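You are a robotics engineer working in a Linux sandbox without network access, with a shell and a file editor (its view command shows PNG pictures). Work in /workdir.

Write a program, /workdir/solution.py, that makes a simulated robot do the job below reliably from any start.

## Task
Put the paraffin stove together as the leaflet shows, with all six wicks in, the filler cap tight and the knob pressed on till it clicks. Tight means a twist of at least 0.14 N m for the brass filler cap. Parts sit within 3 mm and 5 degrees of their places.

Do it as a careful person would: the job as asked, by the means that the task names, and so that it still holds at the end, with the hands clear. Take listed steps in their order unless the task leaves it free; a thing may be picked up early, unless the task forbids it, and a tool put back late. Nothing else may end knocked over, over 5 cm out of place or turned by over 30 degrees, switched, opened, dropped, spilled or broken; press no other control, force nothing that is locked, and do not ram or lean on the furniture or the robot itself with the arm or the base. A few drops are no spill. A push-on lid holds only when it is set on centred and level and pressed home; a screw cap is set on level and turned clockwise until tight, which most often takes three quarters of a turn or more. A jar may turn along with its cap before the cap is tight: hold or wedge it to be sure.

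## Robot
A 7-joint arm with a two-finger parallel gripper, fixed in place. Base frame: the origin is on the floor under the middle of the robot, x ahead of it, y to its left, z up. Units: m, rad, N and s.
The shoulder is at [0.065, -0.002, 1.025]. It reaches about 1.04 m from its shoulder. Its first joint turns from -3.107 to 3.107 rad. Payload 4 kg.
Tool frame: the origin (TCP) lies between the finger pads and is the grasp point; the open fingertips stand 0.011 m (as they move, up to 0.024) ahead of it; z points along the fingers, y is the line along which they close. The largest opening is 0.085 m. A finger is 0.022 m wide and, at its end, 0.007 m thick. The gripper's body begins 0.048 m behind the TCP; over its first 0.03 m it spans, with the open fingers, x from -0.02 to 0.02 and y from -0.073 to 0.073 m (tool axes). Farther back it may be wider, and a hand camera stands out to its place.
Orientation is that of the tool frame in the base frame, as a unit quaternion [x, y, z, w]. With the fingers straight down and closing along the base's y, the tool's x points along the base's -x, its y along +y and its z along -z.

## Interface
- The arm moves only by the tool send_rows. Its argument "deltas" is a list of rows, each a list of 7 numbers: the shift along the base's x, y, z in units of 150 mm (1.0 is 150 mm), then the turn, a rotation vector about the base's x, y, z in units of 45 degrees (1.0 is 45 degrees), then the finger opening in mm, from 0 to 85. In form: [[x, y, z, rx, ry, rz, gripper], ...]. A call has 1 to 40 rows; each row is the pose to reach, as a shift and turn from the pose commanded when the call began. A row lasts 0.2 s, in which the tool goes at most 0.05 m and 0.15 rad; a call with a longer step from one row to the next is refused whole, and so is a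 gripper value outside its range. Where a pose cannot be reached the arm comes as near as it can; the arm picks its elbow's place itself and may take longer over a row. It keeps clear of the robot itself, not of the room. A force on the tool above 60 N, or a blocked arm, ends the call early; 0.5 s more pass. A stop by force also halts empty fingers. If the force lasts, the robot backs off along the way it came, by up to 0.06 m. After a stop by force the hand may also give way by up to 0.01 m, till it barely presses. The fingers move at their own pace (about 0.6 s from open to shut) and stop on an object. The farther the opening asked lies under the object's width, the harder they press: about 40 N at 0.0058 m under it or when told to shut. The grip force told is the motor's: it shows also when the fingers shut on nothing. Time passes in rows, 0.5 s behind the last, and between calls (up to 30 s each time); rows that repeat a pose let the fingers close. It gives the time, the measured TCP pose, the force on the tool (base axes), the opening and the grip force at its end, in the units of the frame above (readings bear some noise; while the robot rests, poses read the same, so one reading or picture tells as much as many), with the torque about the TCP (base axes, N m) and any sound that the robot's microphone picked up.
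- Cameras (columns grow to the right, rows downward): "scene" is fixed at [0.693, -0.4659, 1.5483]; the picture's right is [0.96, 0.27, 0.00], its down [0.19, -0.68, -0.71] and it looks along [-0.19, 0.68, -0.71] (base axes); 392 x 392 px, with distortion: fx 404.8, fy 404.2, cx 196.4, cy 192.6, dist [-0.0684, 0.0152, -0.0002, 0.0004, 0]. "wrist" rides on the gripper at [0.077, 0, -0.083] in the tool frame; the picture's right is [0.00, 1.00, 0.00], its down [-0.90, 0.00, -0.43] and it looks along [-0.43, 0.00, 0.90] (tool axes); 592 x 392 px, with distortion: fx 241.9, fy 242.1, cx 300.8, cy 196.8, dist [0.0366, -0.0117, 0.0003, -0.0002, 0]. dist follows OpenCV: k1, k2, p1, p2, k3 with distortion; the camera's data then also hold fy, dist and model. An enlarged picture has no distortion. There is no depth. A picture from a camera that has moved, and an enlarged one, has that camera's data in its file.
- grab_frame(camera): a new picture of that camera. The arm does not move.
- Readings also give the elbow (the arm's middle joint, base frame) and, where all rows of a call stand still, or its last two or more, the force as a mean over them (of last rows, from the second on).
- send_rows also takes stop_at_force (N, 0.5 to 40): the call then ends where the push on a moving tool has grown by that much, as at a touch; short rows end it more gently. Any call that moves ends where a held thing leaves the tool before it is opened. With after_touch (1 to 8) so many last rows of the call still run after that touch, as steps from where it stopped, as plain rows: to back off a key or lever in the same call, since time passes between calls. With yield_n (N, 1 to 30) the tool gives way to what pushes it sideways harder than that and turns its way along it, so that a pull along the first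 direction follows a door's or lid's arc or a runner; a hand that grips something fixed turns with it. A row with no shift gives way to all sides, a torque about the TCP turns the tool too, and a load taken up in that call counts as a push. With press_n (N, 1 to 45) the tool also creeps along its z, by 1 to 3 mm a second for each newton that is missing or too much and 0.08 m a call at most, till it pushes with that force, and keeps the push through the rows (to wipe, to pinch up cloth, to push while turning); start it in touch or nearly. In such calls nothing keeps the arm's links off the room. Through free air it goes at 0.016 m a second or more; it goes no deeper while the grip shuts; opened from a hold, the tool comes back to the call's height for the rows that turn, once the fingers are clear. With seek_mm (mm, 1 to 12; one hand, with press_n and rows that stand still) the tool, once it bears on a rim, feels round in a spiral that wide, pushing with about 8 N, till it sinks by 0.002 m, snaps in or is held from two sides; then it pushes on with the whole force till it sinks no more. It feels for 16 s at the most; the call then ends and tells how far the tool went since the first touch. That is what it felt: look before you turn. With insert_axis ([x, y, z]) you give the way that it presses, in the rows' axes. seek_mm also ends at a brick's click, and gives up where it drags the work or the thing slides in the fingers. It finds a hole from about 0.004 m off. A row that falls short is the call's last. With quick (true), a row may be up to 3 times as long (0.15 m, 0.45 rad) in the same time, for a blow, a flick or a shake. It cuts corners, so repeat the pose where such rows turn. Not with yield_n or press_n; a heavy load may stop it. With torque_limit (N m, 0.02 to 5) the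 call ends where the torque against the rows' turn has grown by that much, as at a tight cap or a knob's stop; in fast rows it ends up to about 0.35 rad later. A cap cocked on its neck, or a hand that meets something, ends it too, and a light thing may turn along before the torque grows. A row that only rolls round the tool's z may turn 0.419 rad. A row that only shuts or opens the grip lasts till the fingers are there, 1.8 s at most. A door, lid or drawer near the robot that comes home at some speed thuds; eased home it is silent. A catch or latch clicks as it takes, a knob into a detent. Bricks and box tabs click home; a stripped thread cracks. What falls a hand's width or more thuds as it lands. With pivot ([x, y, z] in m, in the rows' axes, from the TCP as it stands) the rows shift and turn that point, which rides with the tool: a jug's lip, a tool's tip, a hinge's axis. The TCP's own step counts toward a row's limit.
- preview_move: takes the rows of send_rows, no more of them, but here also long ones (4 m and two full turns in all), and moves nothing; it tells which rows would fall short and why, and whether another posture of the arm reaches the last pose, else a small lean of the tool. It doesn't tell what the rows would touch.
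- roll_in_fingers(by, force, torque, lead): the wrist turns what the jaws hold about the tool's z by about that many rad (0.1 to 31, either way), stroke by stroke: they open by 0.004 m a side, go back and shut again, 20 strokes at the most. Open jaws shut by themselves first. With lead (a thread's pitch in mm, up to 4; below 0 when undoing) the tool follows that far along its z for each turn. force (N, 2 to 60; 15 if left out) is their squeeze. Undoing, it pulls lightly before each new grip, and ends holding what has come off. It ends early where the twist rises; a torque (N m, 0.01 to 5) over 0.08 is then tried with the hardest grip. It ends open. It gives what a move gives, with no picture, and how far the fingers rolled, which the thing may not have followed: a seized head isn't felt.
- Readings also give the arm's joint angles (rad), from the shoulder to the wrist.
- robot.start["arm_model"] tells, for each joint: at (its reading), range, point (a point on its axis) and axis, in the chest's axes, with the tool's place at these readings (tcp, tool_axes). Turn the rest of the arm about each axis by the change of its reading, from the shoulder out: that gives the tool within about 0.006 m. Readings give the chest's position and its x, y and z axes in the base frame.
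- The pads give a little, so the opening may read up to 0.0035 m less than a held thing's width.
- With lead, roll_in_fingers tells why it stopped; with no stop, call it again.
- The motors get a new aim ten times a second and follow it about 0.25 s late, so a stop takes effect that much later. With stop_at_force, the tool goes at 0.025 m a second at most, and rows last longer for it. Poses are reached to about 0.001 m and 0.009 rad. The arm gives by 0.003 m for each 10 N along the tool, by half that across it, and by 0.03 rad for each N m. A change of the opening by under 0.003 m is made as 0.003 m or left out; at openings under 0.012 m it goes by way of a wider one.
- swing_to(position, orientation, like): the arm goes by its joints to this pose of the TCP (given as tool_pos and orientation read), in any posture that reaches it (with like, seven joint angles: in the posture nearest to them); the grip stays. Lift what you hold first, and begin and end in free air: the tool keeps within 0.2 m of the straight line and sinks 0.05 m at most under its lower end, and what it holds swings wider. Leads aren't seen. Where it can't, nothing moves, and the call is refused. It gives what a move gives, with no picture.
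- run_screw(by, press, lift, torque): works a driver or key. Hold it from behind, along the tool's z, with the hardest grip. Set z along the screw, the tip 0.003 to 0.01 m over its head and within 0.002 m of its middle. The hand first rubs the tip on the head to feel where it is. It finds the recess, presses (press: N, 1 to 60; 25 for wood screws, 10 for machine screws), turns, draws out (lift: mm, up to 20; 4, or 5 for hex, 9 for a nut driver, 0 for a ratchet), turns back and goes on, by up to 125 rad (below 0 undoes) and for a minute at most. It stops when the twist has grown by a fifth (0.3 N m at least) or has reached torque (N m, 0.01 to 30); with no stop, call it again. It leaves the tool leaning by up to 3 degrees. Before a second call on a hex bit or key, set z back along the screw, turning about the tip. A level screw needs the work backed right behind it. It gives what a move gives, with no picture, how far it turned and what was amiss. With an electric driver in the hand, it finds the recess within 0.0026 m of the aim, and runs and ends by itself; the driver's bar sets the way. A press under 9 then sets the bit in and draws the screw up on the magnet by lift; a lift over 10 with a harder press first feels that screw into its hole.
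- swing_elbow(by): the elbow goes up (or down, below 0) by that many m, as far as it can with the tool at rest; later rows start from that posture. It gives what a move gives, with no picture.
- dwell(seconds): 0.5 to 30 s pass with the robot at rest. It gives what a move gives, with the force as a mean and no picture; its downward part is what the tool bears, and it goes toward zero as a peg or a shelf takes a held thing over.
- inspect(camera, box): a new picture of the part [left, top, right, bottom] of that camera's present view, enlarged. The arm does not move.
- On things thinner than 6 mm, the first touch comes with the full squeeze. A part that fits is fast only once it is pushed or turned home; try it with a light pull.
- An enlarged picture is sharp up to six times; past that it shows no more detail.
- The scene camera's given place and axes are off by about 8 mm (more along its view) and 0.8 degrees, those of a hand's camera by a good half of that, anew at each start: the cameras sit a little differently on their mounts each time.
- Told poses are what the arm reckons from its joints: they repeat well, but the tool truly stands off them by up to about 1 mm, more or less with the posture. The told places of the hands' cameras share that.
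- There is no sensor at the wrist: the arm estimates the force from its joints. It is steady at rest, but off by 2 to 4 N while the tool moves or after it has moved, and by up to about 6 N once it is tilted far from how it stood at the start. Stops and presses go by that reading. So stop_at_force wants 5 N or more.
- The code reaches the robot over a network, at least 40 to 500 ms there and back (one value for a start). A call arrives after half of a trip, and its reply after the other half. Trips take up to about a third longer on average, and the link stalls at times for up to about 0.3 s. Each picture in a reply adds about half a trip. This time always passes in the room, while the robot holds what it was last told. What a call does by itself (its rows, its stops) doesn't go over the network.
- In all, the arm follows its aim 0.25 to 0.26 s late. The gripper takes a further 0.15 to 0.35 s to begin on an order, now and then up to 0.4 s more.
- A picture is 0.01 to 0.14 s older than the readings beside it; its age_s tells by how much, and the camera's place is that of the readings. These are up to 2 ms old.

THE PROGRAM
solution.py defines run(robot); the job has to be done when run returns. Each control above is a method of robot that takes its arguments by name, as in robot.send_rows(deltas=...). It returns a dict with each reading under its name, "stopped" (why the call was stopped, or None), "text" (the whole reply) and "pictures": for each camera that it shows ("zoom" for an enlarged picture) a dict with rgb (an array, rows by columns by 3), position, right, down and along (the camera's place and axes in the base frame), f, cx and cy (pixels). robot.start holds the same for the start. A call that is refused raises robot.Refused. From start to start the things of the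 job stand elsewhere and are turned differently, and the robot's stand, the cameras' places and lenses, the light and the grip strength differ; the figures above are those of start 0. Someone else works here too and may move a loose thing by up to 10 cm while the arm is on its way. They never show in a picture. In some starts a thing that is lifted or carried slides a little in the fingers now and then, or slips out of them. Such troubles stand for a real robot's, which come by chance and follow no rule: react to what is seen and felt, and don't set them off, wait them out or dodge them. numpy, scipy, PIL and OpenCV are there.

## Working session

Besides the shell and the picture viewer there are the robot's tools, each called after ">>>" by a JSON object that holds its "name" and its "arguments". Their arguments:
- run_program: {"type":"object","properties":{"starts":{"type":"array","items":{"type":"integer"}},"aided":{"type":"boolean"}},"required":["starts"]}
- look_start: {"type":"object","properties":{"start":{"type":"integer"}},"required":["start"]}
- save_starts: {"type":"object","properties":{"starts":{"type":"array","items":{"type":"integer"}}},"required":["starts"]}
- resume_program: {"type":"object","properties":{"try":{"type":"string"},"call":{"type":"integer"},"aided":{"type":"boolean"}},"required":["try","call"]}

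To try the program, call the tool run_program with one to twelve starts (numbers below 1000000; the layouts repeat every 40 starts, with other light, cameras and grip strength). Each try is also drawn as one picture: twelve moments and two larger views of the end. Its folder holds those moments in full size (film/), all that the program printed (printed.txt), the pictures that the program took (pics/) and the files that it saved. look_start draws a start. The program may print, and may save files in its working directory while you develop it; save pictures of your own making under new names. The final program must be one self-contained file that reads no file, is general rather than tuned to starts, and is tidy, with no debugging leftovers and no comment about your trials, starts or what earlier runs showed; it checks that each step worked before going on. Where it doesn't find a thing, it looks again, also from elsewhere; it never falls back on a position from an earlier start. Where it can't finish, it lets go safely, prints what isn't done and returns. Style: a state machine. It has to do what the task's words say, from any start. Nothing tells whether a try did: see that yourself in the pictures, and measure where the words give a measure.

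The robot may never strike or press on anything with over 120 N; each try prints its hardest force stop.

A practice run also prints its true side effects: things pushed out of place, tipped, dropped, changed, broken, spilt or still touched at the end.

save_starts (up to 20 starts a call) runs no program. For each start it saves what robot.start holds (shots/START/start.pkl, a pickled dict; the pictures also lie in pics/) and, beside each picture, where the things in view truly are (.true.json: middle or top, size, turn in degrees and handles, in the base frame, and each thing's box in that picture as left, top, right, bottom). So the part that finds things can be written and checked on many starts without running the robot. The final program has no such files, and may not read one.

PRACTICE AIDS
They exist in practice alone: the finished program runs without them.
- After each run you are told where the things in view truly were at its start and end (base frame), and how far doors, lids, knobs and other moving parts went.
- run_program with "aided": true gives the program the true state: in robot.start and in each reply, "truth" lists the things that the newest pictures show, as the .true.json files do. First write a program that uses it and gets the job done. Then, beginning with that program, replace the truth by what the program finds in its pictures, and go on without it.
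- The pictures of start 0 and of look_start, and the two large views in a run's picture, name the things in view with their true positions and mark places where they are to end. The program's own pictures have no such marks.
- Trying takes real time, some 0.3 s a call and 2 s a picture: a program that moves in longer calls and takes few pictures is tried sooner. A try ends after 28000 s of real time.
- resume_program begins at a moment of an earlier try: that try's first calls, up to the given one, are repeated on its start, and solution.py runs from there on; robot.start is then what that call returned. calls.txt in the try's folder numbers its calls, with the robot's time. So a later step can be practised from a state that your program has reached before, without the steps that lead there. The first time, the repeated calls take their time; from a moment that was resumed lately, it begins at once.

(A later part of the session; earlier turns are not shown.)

```bash
cd /workdir && cat mk.sh && wc -l src/*.py exp/hooks.py && cat src/a_head.py src/b_geom.py src/c_shapes.py
```

```text
#!/bin/bash
cd /workdir; cat src/*.py "$@" > solution.py; python -c "import solution"
   21 src/a_head.py
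  151 src/b_geom.py
  244 src/c_shapes.py
  258 src/d_view.py
  164 src/e_arm.py
  220 src/f_room.py
  193 src/g_eyes.py
  230 src/h_job.py
   74 exp/hooks.py
 1555 total
"""Puts the paraffin stove together in the leaflet's order.

Every part has a model of its edges and colours. The wrist camera finds the parts with these models, measures each
one again just before it is gripped and once more in the hand, and checks it on its seat. A state machine takes one
part after the other through find, pick, carry, seat, fasten and check.

Poses are 4 x 4 matrices in the base frame. Lengths are in metres, those in the tables of shapes in millimetres.
"""
from collections import namedtuple
from functools import cached_property
from itertools import product

import cv2
import numpy as np
from scipy import ndimage
from scipy.spatial.transform import Rotation

MM = 0.001
DEG = np.pi / 180
UP = np.array([0.0, 0.0, 1.0])
SHOULDER = np.array([0.065, -0.002, 1.025])


# ---------------------------------------------------------------- geometry

def norm(v):
    return np.linalg.norm(v, axis=-1)


def unit(v):
    v = np.asarray(v, float)
    return v / np.maximum(norm(v), 1e-12)[..., None]


def wrap(angle, period=2 * np.pi):
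    return (angle + period / 2) % period - period / 2


def compass(angle):
    """Level unit vectors at these angles from the x axis."""
    return np.stack([np.cos(angle), np.sin(angle), np.zeros_like(angle, float)], -1)


def bearing(v):
    return float(np.arctan2(v[1], v[0]))


def angle_between(a, b):
    return float(np.arctan2(norm(np.cross(a, b)), np.dot(a, b)))


def flat_distance(a, b):
    return float(np.hypot(a[0] - b[0], a[1] - b[1]))


def at_height(point, z):
    return np.array([point[0], point[1], z], float)


def frame(origin=(0, 0, 0), rotvec=(0, 0, 0)):
    pose = np.eye(4)
    pose[:3, :3] = cv2.Rodrigues(np.array(rotvec, float))[0]
    pose[:3, 3] = origin
    return pose


def spin(angle):
    return frame(rotvec=UP * angle)


def origin(pose):
    return pose[:3, 3].copy()


def axis(pose):
    return pose[:3, 2].copy()


def yaw(pose):
    return bearing(pose[:3, 0])


def rotvec_of(pose):
    return Rotation.from_matrix(pose[:3, :3]).as_rotvec()


def inverse(pose):
    return np.linalg.inv(pose)


def apply(pose, points):
    return np.asarray(points) @ pose[:3, :3].T + pose[:3, 3]


def moved(pose, shift):
    pose = pose.copy()
    pose[:3, 3] += shift
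    return pose


def turned(pose, rotvec, pivot):
    return frame(pivot, rotvec) @ frame(-np.asarray(pivot)) @ pose


def swing(a, b):
    """The rotation vector of the shortest turn from direction a to direction b."""
    return unit(np.cross(a, b)) * angle_between(a, b)


def grid(half, step, u=(1, 0, 0), v=(0, 1, 0)):
    """Shifts that fill a square in the plane of u and v."""
    ticks = np.arange(-round(half / step), round(half / step) + 1) * step
    return (ticks[:, None, None] * np.array(u) + ticks[None, :, None] * np.array(v)).reshape(-1, 3)


def hand_down(point, heading, pitch=0.0):
    """The tool at a point, fingers down, its camera toward heading; pitch swings the fingers to the camera's side."""
    return frame(point, UP * heading) @ frame(rotvec=(np.pi, 0, 0)) @ frame(rotvec=(0, pitch, 0))


def heading_of(tool):
    return bearing(tool[:3, 1]) + np.pi / 2


def azimuth_of(point):
    return bearing(point - SHOULDER)


def rod_coordinates(points, rods):
    """For each point and each rod: the distance along the rod's axis from its foot, and the offset from the axis."""
    offset = np.asarray(points)[..., None, :] - rods[:, 0:3]
    along = (offset * rods[:, 3:6]).sum(-1)
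    return along, offset - along[..., None] * rods[:, 3:6]


def place_rods(pose, rods):
    """Rods are hollow cylinders, one to a row: foot (3), direction (3), length, inner radius, outer radius."""
    return np.hstack([apply(pose, rods[:, 0:3]), rods[:, 3:6] @ pose[:3, :3].T, rods[:, 6:]])


def rod_distances(points, rods):
    """How far each point is from each rod; below zero inside it."""
    along, offset = rod_coordinates(points, rods)
    radius = norm(offset)
    across = np.maximum(radius - rods[:, 8], np.where(rods[:, 7] > 0, rods[:, 7] - radius, -1))
    beyond = np.maximum(-along, along - rods[:, 6])
    return np.hypot(np.maximum(across, 0), np.maximum(beyond, 0)) + np.minimum(np.maximum(across, beyond), 0)


def behind_rods(points, eye, rods):
    """Whether the line from each point to the eye runs through one of the rods."""
    along, offset = rod_coordinates(points, rods)
    eye_along, eye_offset = rod_coordinates(eye, rods)
    rise, run = eye_along - along + 1e-12, eye_offset - offset
    ends = np.stack([-along / rise, (rods[:, 6] - along) / rise])
    first, last = np.maximum(ends.min(0), 0), np.minimum(ends.max(0), 1)
    speed = (run * run).sum(-1) + 1e-12
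    nearest = -(offset * run).sum(-1) / speed
    miss = (offset * offset).sum(-1) - nearest ** 2 * speed

    def share_within(radius):
        half = np.sqrt(np.maximum(radius ** 2 - miss, 0) / speed)
        return np.maximum(np.minimum(last, nearest + half) - np.maximum(first, nearest - half), 0)

    inside = share_within(rods[:, 8] - 0.2 * MM) - share_within(rods[:, 7])
    return (inside * norm(eye - points)[:, None] > 1.5 * MM).any(1)


def behind_boxes(points, eye, boxes):
    """Whether the line from each point to the eye runs through one of the boxes, given as pairs of corners."""
    ends = (boxes - points[:, None, None]) / (eye - points + 1e-12)[:, None, None]
    return (np.maximum(ends.min(2).max(-1), 0) < np.minimum(ends.max(2).min(-1), 1)).any(1)


# ---------------------------------------------------------------- what the things look like

COLOURS = {
    "red": lambda r, g, b: (r > 2.2 * g + 8) & (r > 2.2 * b + 8),
    "brass": lambda r, g, b: (r > 1.15 * g) & (r < 2.2 * g) & (r > 2.4 * b + 8),
    "green": lambda r, g, b: (g > 1.45 * r + 3) & (g > 1.15 * b),
    "wood": lambda r, g, b: (r > 1.02 * g) & (g > 1.15 * b) & (r < 4 * b) & (r > 90),
    "white": lambda r, g, b: (b > 0.72 * r) & (r > 0.97 * b) & (r > 140),
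    "black": lambda r, g, b: (r < 55) & (g < 45) & (b < 45) & (g < 1.3 * r + 4),
    "dull": lambda r, g, b: (r < 2 * b + 5) & (b < r + 2) & (g < 1.05 * r + 2) & (g > 0.7 * r) & (r > 20) & (r < 140),
    "grey": lambda r, g, b: (r < 1.5 * b + 10) & (b < 1.4 * r + 10) & (g < 1.25 * r + 8) & (g > 0.7 * r - 8),
}
EDGE_BINS = 8

# An edge's cue is the mix of red, green and blue that is stronger inside the edge than outside it.
ANY, LIGHT, RED, GREEN, BLUE = np.zeros(3), unit([1, 1, 1]), *np.eye(3)
REDDER, GREENER, WARMER = unit([1, -1, 0]), unit([-1, 1, 0]), unit([1, 0, -1])


class Shape:
    """The edges, colours and solids of a rigid thing. Its z runs up its axis from its foot."""

    def __init__(self):
        self.edges = np.zeros((0, 12))      # point, tangent, outward direction, cue
        self.sides = np.zeros((0, 5))       # radius, height, cue of points on the outline of a round side
        self.paints = np.zeros((0, 4))      # point, layer of its colour
        self.rods = np.zeros((0, 9))

    @staticmethod
    def _round(radius):
        count = int(np.clip(8 * np.sqrt(radius), 12, 60))
        return compass((np.arange(count) + 0.5) * 2 * np.pi / count)

    def _add_edges(self, points, tangents, outward, cue):
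        rows = np.hstack(np.broadcast_arrays(points * MM, tangents, outward, cue))
        self.edges = np.vstack([self.edges, rows])
        return self

    def rim(self, radius, z, cue=ANY, at=0):
        out = self._round(radius)
        return self._add_edges(at + out * radius + UP * z, np.cross(UP, out), out, cue)

    def line(self, a, b, outward):
        along = np.subtract(b, a)
        return self._add_edges(np.linspace(a, b, int(norm(along) / 7) + 2), unit(along), unit(outward), ANY)

    def side(self, radius, bottom, top, cue=ANY):
        heights = np.linspace(bottom, top, int(1.5 * np.sqrt(top - bottom)) + 1)
        self.sides = np.vstack([self.sides] + [[radius * MM, z * MM, *cue] for z in heights])
        return self

    def dab(self, colour, *points):
        layer = EDGE_BINS + list(COLOURS).index(colour)
        self.paints = np.vstack([self.paints, np.c_[np.multiply(points, MM), np.full(len(points), layer)]])
        return self

    def paint(self, colour, radius, *heights, at=0):
        return self.dab(colour, *[at + out * radius + UP * z for z in heights for out in self._round(radius)[::2]])

    def rod(self, a, b, inner, outer):
        along = np.subtract(b, a)
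        row = [*np.multiply(a, MM), *unit(along), norm(along) * MM, inner * MM, outer * MM]
        self.rods = np.vstack([self.rods, row])
        return self

    def tube(self, inner, outer, bottom, top, at=0):
        return self.rod(at + UP * bottom, at + UP * top, inner, outer)

    def include(self, other, pose):
        """Adds another shape at a pose, all but the outlines of its round sides."""
        turn = pose[:3, :3].T
        edges = other.edges
        self.edges = np.vstack([self.edges, np.c_[apply(pose, edges[:, 0:3]), edges[:, 3:6] @ turn,
                                                  edges[:, 6:9] @ turn, edges[:, 9:12]]])
        self.paints = np.vstack([self.paints, np.c_[apply(pose, other.paints[:, :3]), other.paints[:, 3]]])
        self.rods = np.vstack([self.rods, place_rods(pose, other.rods)])

    def edges_from(self, eye):
        """All edges as they appear from a point in the shape's own frame."""
        rows = [self.edges]
        radius, z, cue = self.sides[:, 0:1], self.sides[:, 1:2], self.sides[:, 2:]
        aside = np.arccos(np.minimum(radius[:, 0] / max(norm(eye[:2]), 1e-6), 1))
        for sign in (-1, 1):
            out = compass(bearing(eye) + sign * aside)
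            rows.append(np.hstack(np.broadcast_arrays(out * radius + UP * z, UP, out, cue))[aside > 0.5])
        return np.vstack(rows)

    @cached_property
    def skin(self):
        """Points on the outside of the solids."""
        points = []
        for rod in self.rods:
            ring = apply(frame(rod[0:3], swing(UP, rod[3:6])), self._round(rod[8] / MM)[::2] * rod[8])
            points += [ring + rod[3:6] * along for along in np.linspace(0, rod[6], int(rod[6] / 0.035) + 2)]
        return np.vstack(points)


DECK = 85
TUBES = [33 * compass(angle * DEG) for angle in range(0, 360, 60)]
SOCKETS = [82 * compass(angle * DEG) for angle in (90, 210, 330)]
NECK = 84 * compass(-90 * DEG)
SPINDLE = 84 * compass(30 * DEG)
RACK_HOLES = [np.array([x, y, 0.0]) for x in range(-84, 85, 42) for y in (-22, 22)]


def tank_shape():
    shape = Shape().tube(0, 104, 0, 48).tube(0, 95, 48, 56).tube(0, 24.5, 56, DECK).tube(41.1, 61.5, 56, DECK)
    shape.tube(0, 16.4, DECK, 92).tube(47.7, 52.4, DECK, 92).tube(0, 3, 56, 99, SPINDLE).tube(0, 11, 56, 100, NECK)
    shape.rim(16.4, 92).rim(41.1, DECK, -LIGHT).rim(52.4, 92).rim(61.5, DECK, REDDER)
    shape.rim(104.1, 48, GREENER).rim(8.7, 100, -RED, NECK).rim(11, 100, RED, NECK)
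    shape.paint("green", 72, 62).paint("green", 92, 57).paint("brass", 10, 100, at=NECK)
    for at in TUBES:
        shape.rim(8.56, DECK, RED, at).tube(5.3, 8.56, 56, DECK, at)
    for at in SOCKETS:
        shape.rim(7.96, DECK, -GREEN, at).rim(10.6, DECK, GREEN, at).tube(6.3, 10.6, 56, DECK, at)
    return shape


def rack_shape():
    shape = Shape()
    for sign in (-1, 1):
        shape.line((-98, 40 * sign, 22), (98, 40 * sign, 22), (0, sign, 0))
        shape.line((100.5 * sign, -38, 22), (100.5 * sign, 38, 22), (sign, 0, 0))
    for x, y in product(range(-63, 64, 42), (-28, 0, 28)):
        shape.dab("wood", (x, y, 22))
    for x, y in [*product((-80, -30, 30, 80), (-53, 53)), *product((-113, 113), (-20, 20))]:
        shape.dab("grey", (x, y, 0))
    for at in RACK_HOLES:
        shape.tube(0, 20, 0, 21.5, at)
    return shape


def knob_shape():
    shape = Shape().tube(0, 13.9, 0, 16.5).tube(0, 12.4, 16.5, 18)
    shape.rim(13.9, 16.5, RED).rim(13.9, 0, REDDER).side(14.2, 2, 15, REDDER)
    return shape.paint("red", 10, 18).paint("red", 4, 18).paint("red", 14, 8)


def cap_shape():
    shape = Shape().tube(0, 15.8, 0, 15.8).tube(0, 14.8, 15.8, 17)
    shape.rim(15.6, 16, RED).rim(15.8, 0, WARMER).side(16, 2, 14, WARMER)
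    return shape.paint("brass", 12, 17).paint("brass", 5, 17)


def wick_shape():
    shape = Shape().tube(0, 5, 0, 54)
    shape.rim(4.8, 53.6).rim(5, 20).rim(4.8, 0).side(5, 22, 52).side(5, 2, 18)
    return shape.paint("white", 2.5, 54).paint("white", 5, 28, 38, 48).paint("brass", 5, 6, 14)


def inner_shape():
    shape = Shape().tube(0, 23, 0, 59).tube(0, 22, 59, 60)
    shape.rim(22.7, 59.3).rim(23, 0).side(23, 4, 56)
    return shape.paint("dull", 17, 60).paint("dull", 8, 60)


def outer_shape():
    shape = Shape().tube(41.5, 44.4, 0, 70)
    shape.rim(41.5, 70).rim(44.4, 70).rim(41.5, 0).rim(44.4, 0).side(44.4, 4, 66)
    return shape.paint("grey", 43, 70)


def chimney_shape():
    shape = Shape().tube(56.1, 59, 0, 95)
    shape.rim(56.1, 95, -GREEN).rim(59, 95).rim(56.1, 0, -GREENER).rim(59, 0, GREENER).side(59, 4, 91, GREENER)
    return shape.paint("green", 57.5, 95).paint("green", 59, 45).paint("green", 56, 45)


def leg_shape():
    shape = Shape().tube(0, 6, 0, 132).tube(0, 9, 132, 135).tube(0, 4, 135, 140).tube(0, 2, 140, 147)
    shape.rim(9, 135).rim(4, 139).rim(6, 0).side(6, 4, 66).side(6, 70, 128)
    return shape.paint("grey", 6.5, 135).paint("grey", 6, 30, 60, 90)


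def ring_shape():
    shape = Shape().tube(61.9, 104.8, 0, 4).tube(101.4, 104.8, 4, 16.6)
    shape.rim(61.9, 0, LIGHT).rim(61.9, 4, LIGHT).rim(104.8, 16.6, -LIGHT).rim(104.8, 0, -LIGHT)
    for at in SOCKETS:
        shape.rim(4.7, 3, ANY, at)
    return shape.paint("black", 70, 4).paint("black", 95, 4)


def pan_shape():
    shape = Shape().tube(52.7, 71, 0, 10.6).rim(52.7, 10.6).rim(71, 10.6).paint("grey", 62, 10.6)
    for quarter in range(4):
        along, across = compass(quarter * 90 * DEG), compass((quarter + 1) * 90 * DEG)
        shape.rod(UP * 28.5, UP * 28.5 + along * 71, 0, 2.5).rod(UP * 20, UP * 20 + along * 71, 0, 2.5)
        for out in (across, -across):
            shape.line(along * 8 + out * 2.5 + UP * 31, along * 68 + out * 2.5 + UP * 31, out)
    return shape


class Kind:
    """A kind of thing and how it is held.

    symmetry: the turn about its axis after which it looks the same (0 if it is round).
    contacts: points (mm) on which the pads may close, along the shape's y, also after any turn of grip_turn.
    width, opening, release: the jaws' opening (mm) on it, on the way to it and on letting go.
    leans: angles (degrees) between the fingers and its axis, the best first.
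    floor: the least height (mm) of the fingertips over the table when it is picked up standing.
    """

    def __init__(self, name, shape, symmetry=0, contacts=(), grip_turn=15, width=0, opening=0, release=0,
                 leans=(), floor=2.5):
        self.name, self.shape, self.symmetry = name, shape, symmetry * DEG
        self.contacts, self.grip_turn = np.multiply(contacts, MM), grip_turn * DEG
        self.width, self.opening, self.release = width * MM, opening * MM, release * MM
        self.leans, self.floor = np.multiply(leans, DEG), floor * MM


TANK = Kind("tank", tank_shape(), symmetry=360)
RACK = Kind("rack", rack_shape(), symmetry=180)
KNOB = Kind("knob", knob_shape(), contacts=[(0, 0, 11)], width=27.5, opening=42, release=36, leans=(10, 0, 20, 30))
CAP = Kind("filler cap", cap_shape(), contacts=[(0, 0, 10.5)], width=31.6, opening=46, release=40,
           leans=(10, 0, 20, 30))
WICK = Kind("wick", wick_shape(), contacts=[(0, 0, 48)], width=10, opening=22, release=17, leans=(15, 25, 5))
INNER = Kind("inner sleeve", inner_shape(), contacts=[(0, 0, 46)], width=45.2, opening=60, release=56,
             leans=(15, 25, 5))
OUTER = Kind("outer sleeve", outer_shape(), contacts=[(0, 43, 61), (0, -43, 61)], width=4, opening=18, release=13,
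             leans=(10, 20, 0))
CHIMNEY = Kind("chimney", chimney_shape(), contacts=[(0, 57.5, 84), (0, -57.5, 84)], width=2.5, opening=18,
               release=13, leans=(10, 20, 0))
LEG = Kind("leg", leg_shape(), contacts=[(0, 0, 128)], width=17.7, opening=30, release=27, leans=(15, 25, 5))
RING = Kind("top ring", ring_shape(), symmetry=120, contacts=[(0, 103.1, 12), (0, -103.1, 12)], width=2.5,
            opening=16, release=13, leans=(0, 10), floor=4.5)
PAN = Kind("pan support", pan_shape(), symmetry=90, contacts=[(-24, 0, 20)], grip_turn=90, width=6, opening=20,
           release=16, leans=(25, 15, 35, 45))

# seat: where the part's foot comes to rest (mm, tank's frame). entry: its foot's height where it meets its guide.
# slack: how far over its seat it may be let go.
Step = namedtuple("Step", "kind seat entry slack")
STEPS = [
    Step(KNOB, SPINDLE + UP * 89.4, 99, 2.5),
    Step(CAP, NECK + UP * 92, 100, 2.5),
    *[Step(WICK, TUBES[k] + UP * 55, 85, 14) for k in (1, 2, 0, 3, 5, 4)],
    Step(INNER, UP * DECK, 109, 3),
    Step(OUTER, UP * DECK, 109, 3),
    Step(CHIMNEY, UP * DECK, 106, 3),
    *[Step(LEG, at + UP * 55, 85, 14) for at in SOCKETS],
    Step(RING, UP * 190, 202, 3.5),
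    Step(PAN, UP * 188, 200, 3.5),
]
```

```bash
cd /workdir && cat src/d_view.py src/e_arm.py
```

```text
# ---------------------------------------------------------------- pictures

def fingertip(width):
    """How far the fingertips stand ahead of the TCP at this opening."""
    return np.sqrt(0.0575 ** 2 - (width / 2 - 0.0057) ** 2) - 0.033


def finger_boxes(width):
    """Boxes in the tool frame round what the wrist camera sees of the hand."""
    tip, half = fingertip(width), width / 2
    one_side = np.array([
        [[-0.012, half - 0.0005, tip - 0.040], [0.012, half + 0.009, tip + 0.001]],
        [[-0.009, half, tip - 0.040], [0.009, half + 0.016, tip - 0.004]],
        [[-0.020, max(half - 0.008, 0.003), -0.1], [0.020, 0.075, tip - 0.039]],
        [[-0.030, 0.0, -0.1], [0.030, 0.04, -0.066]]])
    return np.vstack([one_side, one_side * [1, -1, 1]])


class Mount:
    """Where a camera truly sits, seen from where the robot tells that it sits."""

    def __init__(self):
        self.offset = np.eye(4)


class View:
    """A picture, with its camera and the hand that shows in it."""

    def __init__(self, picture, mount, tool=None, width=None):
        self.rgb = picture["rgb"]
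        self.focal, self.centre = picture["f"], np.array([picture["cx"], picture["cy"]])
        self.size = np.array(self.rgb.shape[1::-1])
        self.told = frame(picture["position"])
        u, _, vt = np.linalg.svd(np.transpose([picture["right"], picture["down"], picture["along"]]))
        self.told[:3, :3] = u @ vt
        self.mount, self.tool, self.width = mount, tool, width
        self._layers = {}

    @property
    def camera(self):
        return self.told @ self.mount.offset

    @cached_property
    def smooth(self):
        return cv2.GaussianBlur(self.rgb.astype(np.float32), (0, 0), 1.1)

    @cached_property
    def _edges(self):
        """The picture's edge pixels, and the direction across each in units of a bin."""
        tone = np.sqrt(self.smooth + 10) * 250
        dx, dy = cv2.Sobel(tone, -1, 1, 0), cv2.Sobel(tone, -1, 0, 1)
        xx, xy, yy = (dx * dx).sum(2), (dx * dy).sum(2), (dy * dy).sum(2)
        strength = np.sqrt(xx + yy)
        across = np.arctan2(2 * xy, xx - yy) / 2
        floor = np.clip(np.percentile(strength, 25), 30, 150)
        slope = [np.clip(strength * part(across), -32000, 32000).astype(np.int16) for part in (np.cos, np.sin)]
        return cv2.Canny(*slope, 2.5 * floor, 5 * floor, L2gradient=True) > 0, across * EDGE_BINS / np.pi

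    def region_of(self, seeds):
        """The smooth patches of the picture in which these points lie."""
        tone = np.log(cv2.GaussianBlur(self.smooth, (0, 0), 0.8) + 25)
        slope = norm(np.dstack([cv2.Sobel(tone, -1, 1, 0), cv2.Sobel(tone, -1, 0, 1)])) / 8
        smooth = cv2.erode((slope < 0.035).astype(np.uint8), np.ones((3, 3)))
        labels = cv2.connectedComponents(smooth, connectivity=4)[1]
        pixels = self.project(seeds)
        columns, rows = pixels[self.holds(pixels)].astype(int).T
        votes = np.bincount(labels[rows, columns], minlength=labels.max() + 1)
        votes[0] = 0
        return cv2.dilate((votes >= 4)[labels].astype(np.uint8), np.ones((5, 5))) > 0

    def layer(self, index):
        """Each pixel's distance from the nearest edge of one direction, or from the nearest pixel of one colour."""
        if index not in self._layers:
            if index < EDGE_BINS:
                edges, across = self._edges
                marked = edges & (abs(wrap(across - index, EDGE_BINS)) < 0.85)
            else:
                marked = list(COLOURS.values())[index - EDGE_BINS](*cv2.split(self.smooth))
            self._layers[index] = cv2.distanceTransform((~marked).astype(np.uint8), cv2.DIST_L2, 3)
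        return self._layers[index]

    def pixels(self, local):
        """Where points given in the camera's frame fall in the picture."""
        return local[..., :2] / np.maximum(local[..., 2:], 1e-3) * self.focal + self.centre

    def project(self, points):
        return self.pixels(apply(inverse(self.camera), points))

    def holds(self, pixels, margin=2):
        return ((pixels >= margin) & (pixels < self.size - 1 - margin)).all(-1)

    def looks(self, colour, points):
        """Which of these points show in that colour."""
        pixels = self.project(points)
        columns, rows = np.clip(pixels, 0, self.size - 1).astype(int).T
        return self.holds(pixels) & COLOURS[colour](*self.smooth[rows, columns].T)

    def on_plane(self, pixels, z):
        """The points at height z that these pixels show."""
        rays = np.c_[(pixels - self.centre) / self.focal, np.ones(len(pixels))] @ self.camera[:3, :3].T
        return origin(self.camera) + rays * (z - self.camera[2, 3]) / np.minimum(rays[:, 2:], -1e-3)

    def unhidden(self, points, rods):
        """Which points neither the hand nor one of these solids hides."""
        eye = origin(self.camera)
        hidden = behind_rods(points, eye, rods)
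        if self.tool is not None:
            to_tool = inverse(self.tool)
            hidden |= behind_boxes(apply(to_tool, points), apply(to_tool, eye), finger_boxes(self.width))
        return ~hidden

    def edges_of(self, shape, pose, blockers):
        """The unhidden edges of a shape: points (own frame), the same in the camera's frame, pixel normals, cues."""
        edges = shape.edges_from(apply(inverse(pose), origin(self.camera)))
        edges = edges[self.unhidden(apply(pose, edges[:, 0:3]), np.vstack([place_rods(pose, shape.rods), blockers]))]
        to_camera = inverse(self.camera) @ pose
        local = apply(to_camera, edges[:, 0:3])
        sight_plane = np.cross(local, edges[:, 3:6] @ to_camera[:3, :3].T)
        sight_plane *= np.sign((sight_plane * (edges[:, 6:9] @ to_camera[:3, :3].T)).sum(1) + 1e-12)[:, None]
        return edges[:, 0:3], local, unit(sight_plane[:, :2]), edges[:, 9:12]

    def paints_of(self, shape, pose, blockers):
        """The unhidden colour marks of a shape: points in the camera's frame, and layers."""
        points = apply(pose, shape.paints[:, :3])
        seen = self.unhidden(points, np.vstack([place_rods(pose, shape.rods), blockers]))
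        return apply(inverse(self.camera), points[seen]), shape.paints[seen, 3].astype(int)

    def agreement(self, local, layers, shifts, tolerance):
        """For each shift of these marks: how many agree with the picture, and how many lie in it."""
        hits, counts = np.zeros(len(shifts)), np.zeros(len(shifts))
        shifts = (shifts @ self.camera[:3, :3]).astype(np.float32)
        for index in np.unique(layers):
            marks = local[layers == index].astype(np.float32)
            x, y, z = (marks[:, k, None] + shifts[:, k] for k in range(3))
            scale = np.float32(self.focal) / np.maximum(z, 1e-3)
            u, v = x * scale + np.float32(self.centre[0]), y * scale + np.float32(self.centre[1])
            distance = cv2.remap(self.layer(index), u, v, cv2.INTER_NEAREST, borderValue=-1)
            limit = tolerance * scale + 1.2 if index < EDGE_BINS else tolerance * scale / 2 + 1
            inside = distance >= 0
            hits += (np.maximum(1 - (distance / limit) ** 2, 0) * inside).sum(0)
            counts += inside.sum(0)
        return np.array([hits, counts])

    def find_edges(self, pixels, normals, cues, reach):
        """Looks along each normal, up to reach pixels either way, for an edge: its offset, and a weight."""
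        steps = np.arange(-np.ceil(reach) - 1, np.ceil(reach) + 1.1, 0.5)
        line = (pixels[:, None] + steps[:, None] * normals[:, None]).astype(np.float32)
        colours = cv2.remap(self.smooth, line[..., 0], line[..., 1], cv2.INTER_LINEAR)
        fall = (colours[:, :-4] - colours[:, 4:]) / 2
        strength = np.where(cues.any(1)[:, None], (fall * cues[:, None]).sum(2), norm(fall) * 0.8)
        before, here, after = strength[:, :-2], strength[:, 1:-1], strength[:, 2:]
        steps = steps[3:-3]
        peaks = (here >= before) & (here > after) & (here > 1.2)
        merit = np.sqrt(np.maximum(here, 0)) * peaks * np.exp(-0.7 * (steps / reach) ** 2)
        best = np.arange(len(pixels)), merit.argmax(1)
        bend = np.minimum(before[best] - 2 * here[best] + after[best], -1e-6)
        offsets = steps[best[1]] + 0.25 * (before[best] - after[best]) / bend * peaks[best]
        inside = self.holds(line[:, 0]) & self.holds(line[:, -1])
        return offsets, peaks[best] * inside * np.minimum(here[best] / 5, 1)


# ---------------------------------------------------------------- finding shapes in pictures

NO_RODS = np.zeros((0, 9))
NO_SHIFT = np.zeros((1, 3))
CELL = 0.09
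Match = namedtuple("Match", "score pose")


def match(views, shape, pose, shifts=NO_SHIFT, tolerance=0.7 * MM, blockers=NO_RODS):
    """Tries a shape at each shift from a pose and gives the best; a score of 1 is full agreement."""
    edge, paint = np.zeros((2, len(shifts))), np.zeros((2, len(shifts)))
    extent = np.vstack([apply(pose, shape.skin), origin(pose) + shifts[[0, -1]] * 1.5])
    for view in views:
        corners = view.project(extent)
        if (corners.max(0) < 0).any() or (corners.min(0) > view.size).any():
            continue
        _, local, normals, _ = view.edges_of(shape, pose, blockers)
        bins = np.round(np.arctan2(normals[:, 1], normals[:, 0]) * EDGE_BINS / np.pi).astype(int) % EDGE_BINS
        edge += view.agreement(local, bins, shifts, tolerance)
        paint += view.agreement(*view.paints_of(shape, pose, blockers), shifts, tolerance)
    few = 0.08 * (len(shape.edges) + 2 * len(shape.sides))
    scores = edge[0] / (edge[1] + few) * (paint[0] + 1) / (paint[1] + 1.5)
    return Match(scores.max(), moved(pose, shifts[scores.argmax()]))


def best_match(views, shape, poses, shifts=NO_SHIFT, tolerance=0.7 * MM, blockers=NO_RODS):
    return max((match(views, shape, pose, shifts, tolerance, blockers) for pose in poses), key=lambda m: m.score)


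def sight(view, shape, pose, reach, blockers):
    """Pairs a shape's edge points with edges in a picture, each given as a plane through the camera."""
    points, local, normals, cues = view.edges_of(shape, pose, blockers)
    seen = view.holds(view.pixels(local))
    if not seen.any():
        return view, points[seen], local[seen], np.zeros(0)
    points, local, normals, cues = points[seen], local[seen], normals[seen], cues[seen]
    pixels, pixel_size = view.pixels(local), np.median(local[:, 2]) / view.focal
    offsets, weights = view.find_edges(pixels, normals, cues, max(reach / pixel_size, 1.5))
    rays = (pixels + offsets[:, None] * normals - view.centre) / view.focal
    planes = unit(np.c_[normals, -(normals * rays).sum(1)])
    return view, points, planes, weights / (0.4 * MM + pixel_size) ** 2


def fit(views, shape, pose, play, pivot=None, blockers=NO_RODS, reaches=(1.5, 1, 0.6, 0.5), apparent=None):
    """Moves a shape till its edges lie on those in the pictures.

    play tells how far the pose may be off: three shifts (mm) and three turns (degrees) in the frame pivot.
    reaches tell how far (mm) edges are looked for in each round. Given the pose at which the shape appears in each
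    single view, the camera's mount is fitted too.
    """
    pivot = pose if pivot is None else pivot
    mount = views[0].mount
    play = np.r_[play, (4, 4, 8, 0.6, 0.6, 0.6) if apparent else np.zeros(6)] * np.tile(np.repeat([MM, DEG], 3), 2)
    change = np.r_[np.zeros(6), origin(mount.offset), rotvec_of(mount.offset)]
    fitted = pose
    for number, reach in enumerate(np.multiply(reaches, MM)):
        apart = apparent and number == 0
        sights = [sight(view, shape, apparent[k] if apart else fitted, reach, blockers) for k, view in enumerate(views)]
        for softness in (30, 10, 3, 1, 1, 1) if apart else (1, 1, 1, 1):
            matrix, vector = np.eye(12), -change / np.maximum(play, 1e-9) * (play > 0)
            for view, points, planes, weights in sights:
                to_camera = inverse(view.camera)
                local = apply(to_camera @ fitted, points)
                errors = (local * planes).sum(1)
                pivot_planes = planes @ (to_camera @ pivot)[:3, :3]
                levers = apply(inverse(pivot) @ fitted, points) - change[:3]
                slopes = play * np.c_[pivot_planes, np.cross(levers, pivot_planes), -planes, -np.cross(local, planes)]
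                weighted = slopes.T * (weights / (1 + (3 * errors / reach / softness) ** 2))
                matrix, vector = matrix + weighted @ slopes, vector - weighted @ errors
            change += play * np.linalg.solve(matrix, vector)
            fitted = pivot @ frame(change[0:3], change[3:6]) @ inverse(pivot) @ pose
            if apparent:
                mount.offset = frame(change[6:9], change[9:12])
    return Match(match(views, shape, fitted, blockers=blockers).score, fitted)


def scan(views, shape, stances, cells, step, count, blockers=NO_RODS):
    """Tries a shape in each of its stances all over these cells and gives the best matches that lie apart."""
    shifts = grid(CELL / 2, step)
    found = [match(views, shape, moved(stance, cell), shifts, step * 0.7, blockers)
             for cell, stance in product(cells, stances)]
    best = []
    for candidate in sorted(found, key=lambda m: -m.score):
        if len(best) < count and all(abs(candidate.pose - other.pose)[:3].max() > 4 * step for other in best):
            best.append(candidate)
    return best


def settle(views, shape, pose, reach, turn=0.0, blockers=NO_RODS):
    """Fits a thing that rests as in this pose, but may stand up to reach away and be turned up to turn."""
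    middle = shape.skin.mean(0)
    step = max(reach / 12, 0.8 * MM)
    poses = [turned(pose, UP * angle, apply(pose, middle)) for angle in np.arange(-turn, turn + 1e-6, 2 * DEG)]
    rough = best_match(views, shape, poses, grid(reach, step), max(step, 1.2 * MM), blockers).pose
    return fit(views, shape, rough, (3, 3, 0.3, 0, 0, 2 if turn else 0), frame(apply(rough, middle)), blockers)


# ---------------------------------------------------------------- the arm

UPPER_ARM, FOREARM, WRIST_TO_TCP = 0.4208, 0.3143, 0.31
ROW_TURN = 0.13
GRIP_DEPTH = 8 * MM     # from the point that is gripped to the fingertips


class Trouble(Exception):
    """A step did not go as planned."""


class Slipped(Trouble):
    """The part has left the fingers."""


def strain(tool):
    """How awkward a tool pose is for the arm with its elbow up; infinite where it is out of reach."""
    wrist = origin(tool) - WRIST_TO_TCP * axis(tool) - SHOULDER
    stretch = norm(wrist)
    if not 0.27 < stretch < 0.722:
        return np.inf
    side = unit(np.cross(UP, wrist))
    droop = np.arccos((FOREARM ** 2 + stretch ** 2 - UPPER_ARM ** 2) / (2 * FOREARM * stretch))
    forearm = apply(frame(rotvec=side * droop), unit(wrist))
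    hinge = np.cross(forearm, axis(tool))
    bend, twist, roll = angle_between(forearm, axis(tool)), angle_between(hinge, side), angle_between(hinge, -tool[:3, 1])
    if not 0.15 < bend < 2.0 or twist > 1.9 or roll > 2.8:
        return np.inf
    return max(stretch - 0.68, 0) * 25 + max(bend - 1.7, 0) * 3 + 0.15 * roll + max(roll - 2.1, 0) * 2


def hand_balls(width):
    """Balls (centre in the tool frame, radius) that fill the hand at this opening."""
    tip, half = fingertip(width) / MM, width / 2 / MM
    finger = [(x, half + 3.5, tip - back, 3.8) for x in (-7.5, 0, 7.5) for back in (3.5, 10, 17, 25, 33)]
    finger += [(0, half + 7.5, tip - back, 6) for back in (13, 21, 29, 37)]
    finger += [(x, half + 7, tip - 50, 10) for x in (-9, 9)] + [(x, half / 2 + 11, -55, 10) for x in (-9, 9)]
    finger += [(0, half + 20, tip - 50, 10), (0, 38 + 0.6 * half, -50, 10), (0, 52 + 0.25 * half, -70, 12)]
    finger += [(0, 20, -75, 25), (70, 25, -168, 22)]
    body = [(0, 0, z, 47) for z in (-118, -160, -210, -260, -310)]
    body += [(84, 0, -94, 19), (57, 0, -105, 9), (-48, 0, -95, 24)]
    return np.vstack([finger, np.multiply(finger, (1, -1, 1, 1)), body]) * MM


def place_balls(pose, balls):
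    return np.c_[apply(pose, balls[:, :3]), balls[:, 3]]


def blend(a, b, shares):
    """Poses between two tool poses. The hand turns the way that does not wind up its wrist."""
    azimuth_a, azimuth_b = azimuth_of(origin(a)), azimuth_of(origin(b))
    turn = wrap(heading_of(b) - azimuth_b) - wrap(heading_of(a) - azimuth_a) + wrap(azimuth_b - azimuth_a)
    if abs(wrap(turn)) < 0.5:
        turn = wrap(turn)
    rest = rotvec_of(inverse(spin(turn) @ a) @ b)
    poses = [spin(turn * share) @ a @ frame(rotvec=rest * share) for share in shares]
    for pose, share in zip(poses, shares):
        pose[:3, 3] = origin(a) + (origin(b) - origin(a)) * share
    return poses


def turn_along(poses):
    return sum(norm(rotvec_of(inverse(a) @ b)) for a, b in zip(poses, poses[1:]))


class Arm:
    """The robot's controls and cameras, in poses of the base frame."""

    def __init__(self, robot):
        self.robot = robot
        self.sounds = []
        self.holding = False
        self._read(robot.start)
        self.opening = min(self.width, 0.085)
        self.mount = Mount()
        self.finder = View(robot.start["pictures"]["wrist"], self.mount)
        self.camera_in_tool = inverse(self.tool) @ self.finder.told

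    def _read(self, reply):
        self.tool = frame(reply["tool_pos"], Rotation.from_quat(reply["orientation"]).as_rotvec())
        self.force, self.width = np.array(reply["wrist_force"]), reply["gripper_width"]
        self.sounds.append(str(reply.get("heard") or ""))
        return reply

    def has_heard(self, word):
        return any(word in sound for sound in self.sounds)

    def _send(self, poses, **options):
        rows = [[*(origin(pose) - origin(self.tool)) / 0.15, *rotvec_of(pose @ inverse(self.tool)) / (np.pi / 4),
                 self.opening / MM] for pose in poses]
        reply = self._read(self.robot.send_rows(deltas=np.array(rows).tolist(), **options))
        if self.holding and self.width < 0.6 * MM:
            raise Slipped("the fingers are empty")
        if "out of reach" in reply["text"]:
            raise Trouble("the arm fell short")
        return reply["stopped"]

    def follow(self, waypoints, step=0.04, **options):
        """Goes through these poses. Gives the reason if the robot stopped on the way."""
        poses = []
        for a, b in zip([self.tool, *waypoints], waypoints):
            turn = turn_along(blend(a, b, np.linspace(0, 1, 5)))
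            count = int(max(norm(origin(b) - origin(a)) / step, turn / ROW_TURN)) + 1
            poses += blend(a, b, np.arange(1, count + 1) / count)
        while poses:
            count = 38 if turn_along(poses[:38]) < 2.7 else 20
            batch, poses = poses[:count], poses[count:]
            stopped = self._send(batch if poses else batch + batch[-1:], **options)
            if stopped:
                return stopped
        return None

    def move(self, *waypoints, step=0.04):
        stopped = self.follow(waypoints, step)
        if stopped:
            raise (Slipped if self.holding and "left" in stopped else Trouble)(stopped)

    def feel(self, pose, limit=6):
        """Goes gently to a pose and stops at a touch. Tells whether there was one."""
        stopped = self.follow([pose], 4 * MM, stop_at_force=limit)
        if stopped and self.holding and "left" in stopped:
            raise Slipped(stopped)
        return stopped is not None

    def nudge(self, shift):
        """Shifts the aim a little and waits, so that the force read is the one at rest."""
        self._send([moved(self.tool, shift)] * 2)

    def set_opening(self, opening):
        self.holding, self.opening = False, opening
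        self._send([self.tool])

    def swing_to(self, pose):
        """Goes to a pose by the joints, ending with the elbow up and the wrist unwound."""
        azimuth = azimuth_of(origin(pose))
        like = [azimuth, 0.3, 0.0, 1.4, 0.0, 1.3, float(wrap(heading_of(pose) - azimuth))]
        orientation = Rotation.from_matrix(pose[:3, :3]).as_quat()
        self._read(self.robot.swing_to(position=origin(pose).tolist(), orientation=orientation.tolist(), like=like))

    def screw(self, turns, torque, lead):
        """Turns what lies between the fingers clockwise. Tells whether the twist rose to the torque."""
        reply = self._read(self.robot.roll_in_fingers(by=2 * np.pi * turns, force=20, torque=torque, lead=lead))
        self.opening = min(self.width, 0.085)
        return "torque" in (reply["stopped"] or "")

    def photo(self, points=None, margin=0.0):
        """A wrist picture, enlarged to these points and a margin round them."""
        size = self.finder.size
        low, high = np.zeros(2), size
        if points is not None:
            local = apply(inverse(self.tool @ self.camera_in_tool @ self.mount.offset), points)
            pixels = np.clip(self.finder.pixels(local), 0, size)
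            middle = (pixels.min(0) + pixels.max(0)) / 2
            half = np.ptp(pixels, axis=0) * 0.52 + margin * self.finder.focal / max(np.median(local[:, 2]), 0.05)
            half = size * np.clip((half / size).max(), 1 / 11, 1 / 2)
            middle = np.clip(middle, half, size - half)
            low, high = middle - half, middle + half
        reply = self.robot.inspect(camera="wrist", box=np.r_[low, high].round().astype(int).tolist())
        return View(reply["pictures"]["zoom"], self.mount, self.tool, self.width)

    def scene(self):
        return View(self.robot.grab_frame(camera="scene")["pictures"]["scene"], Mount())
```

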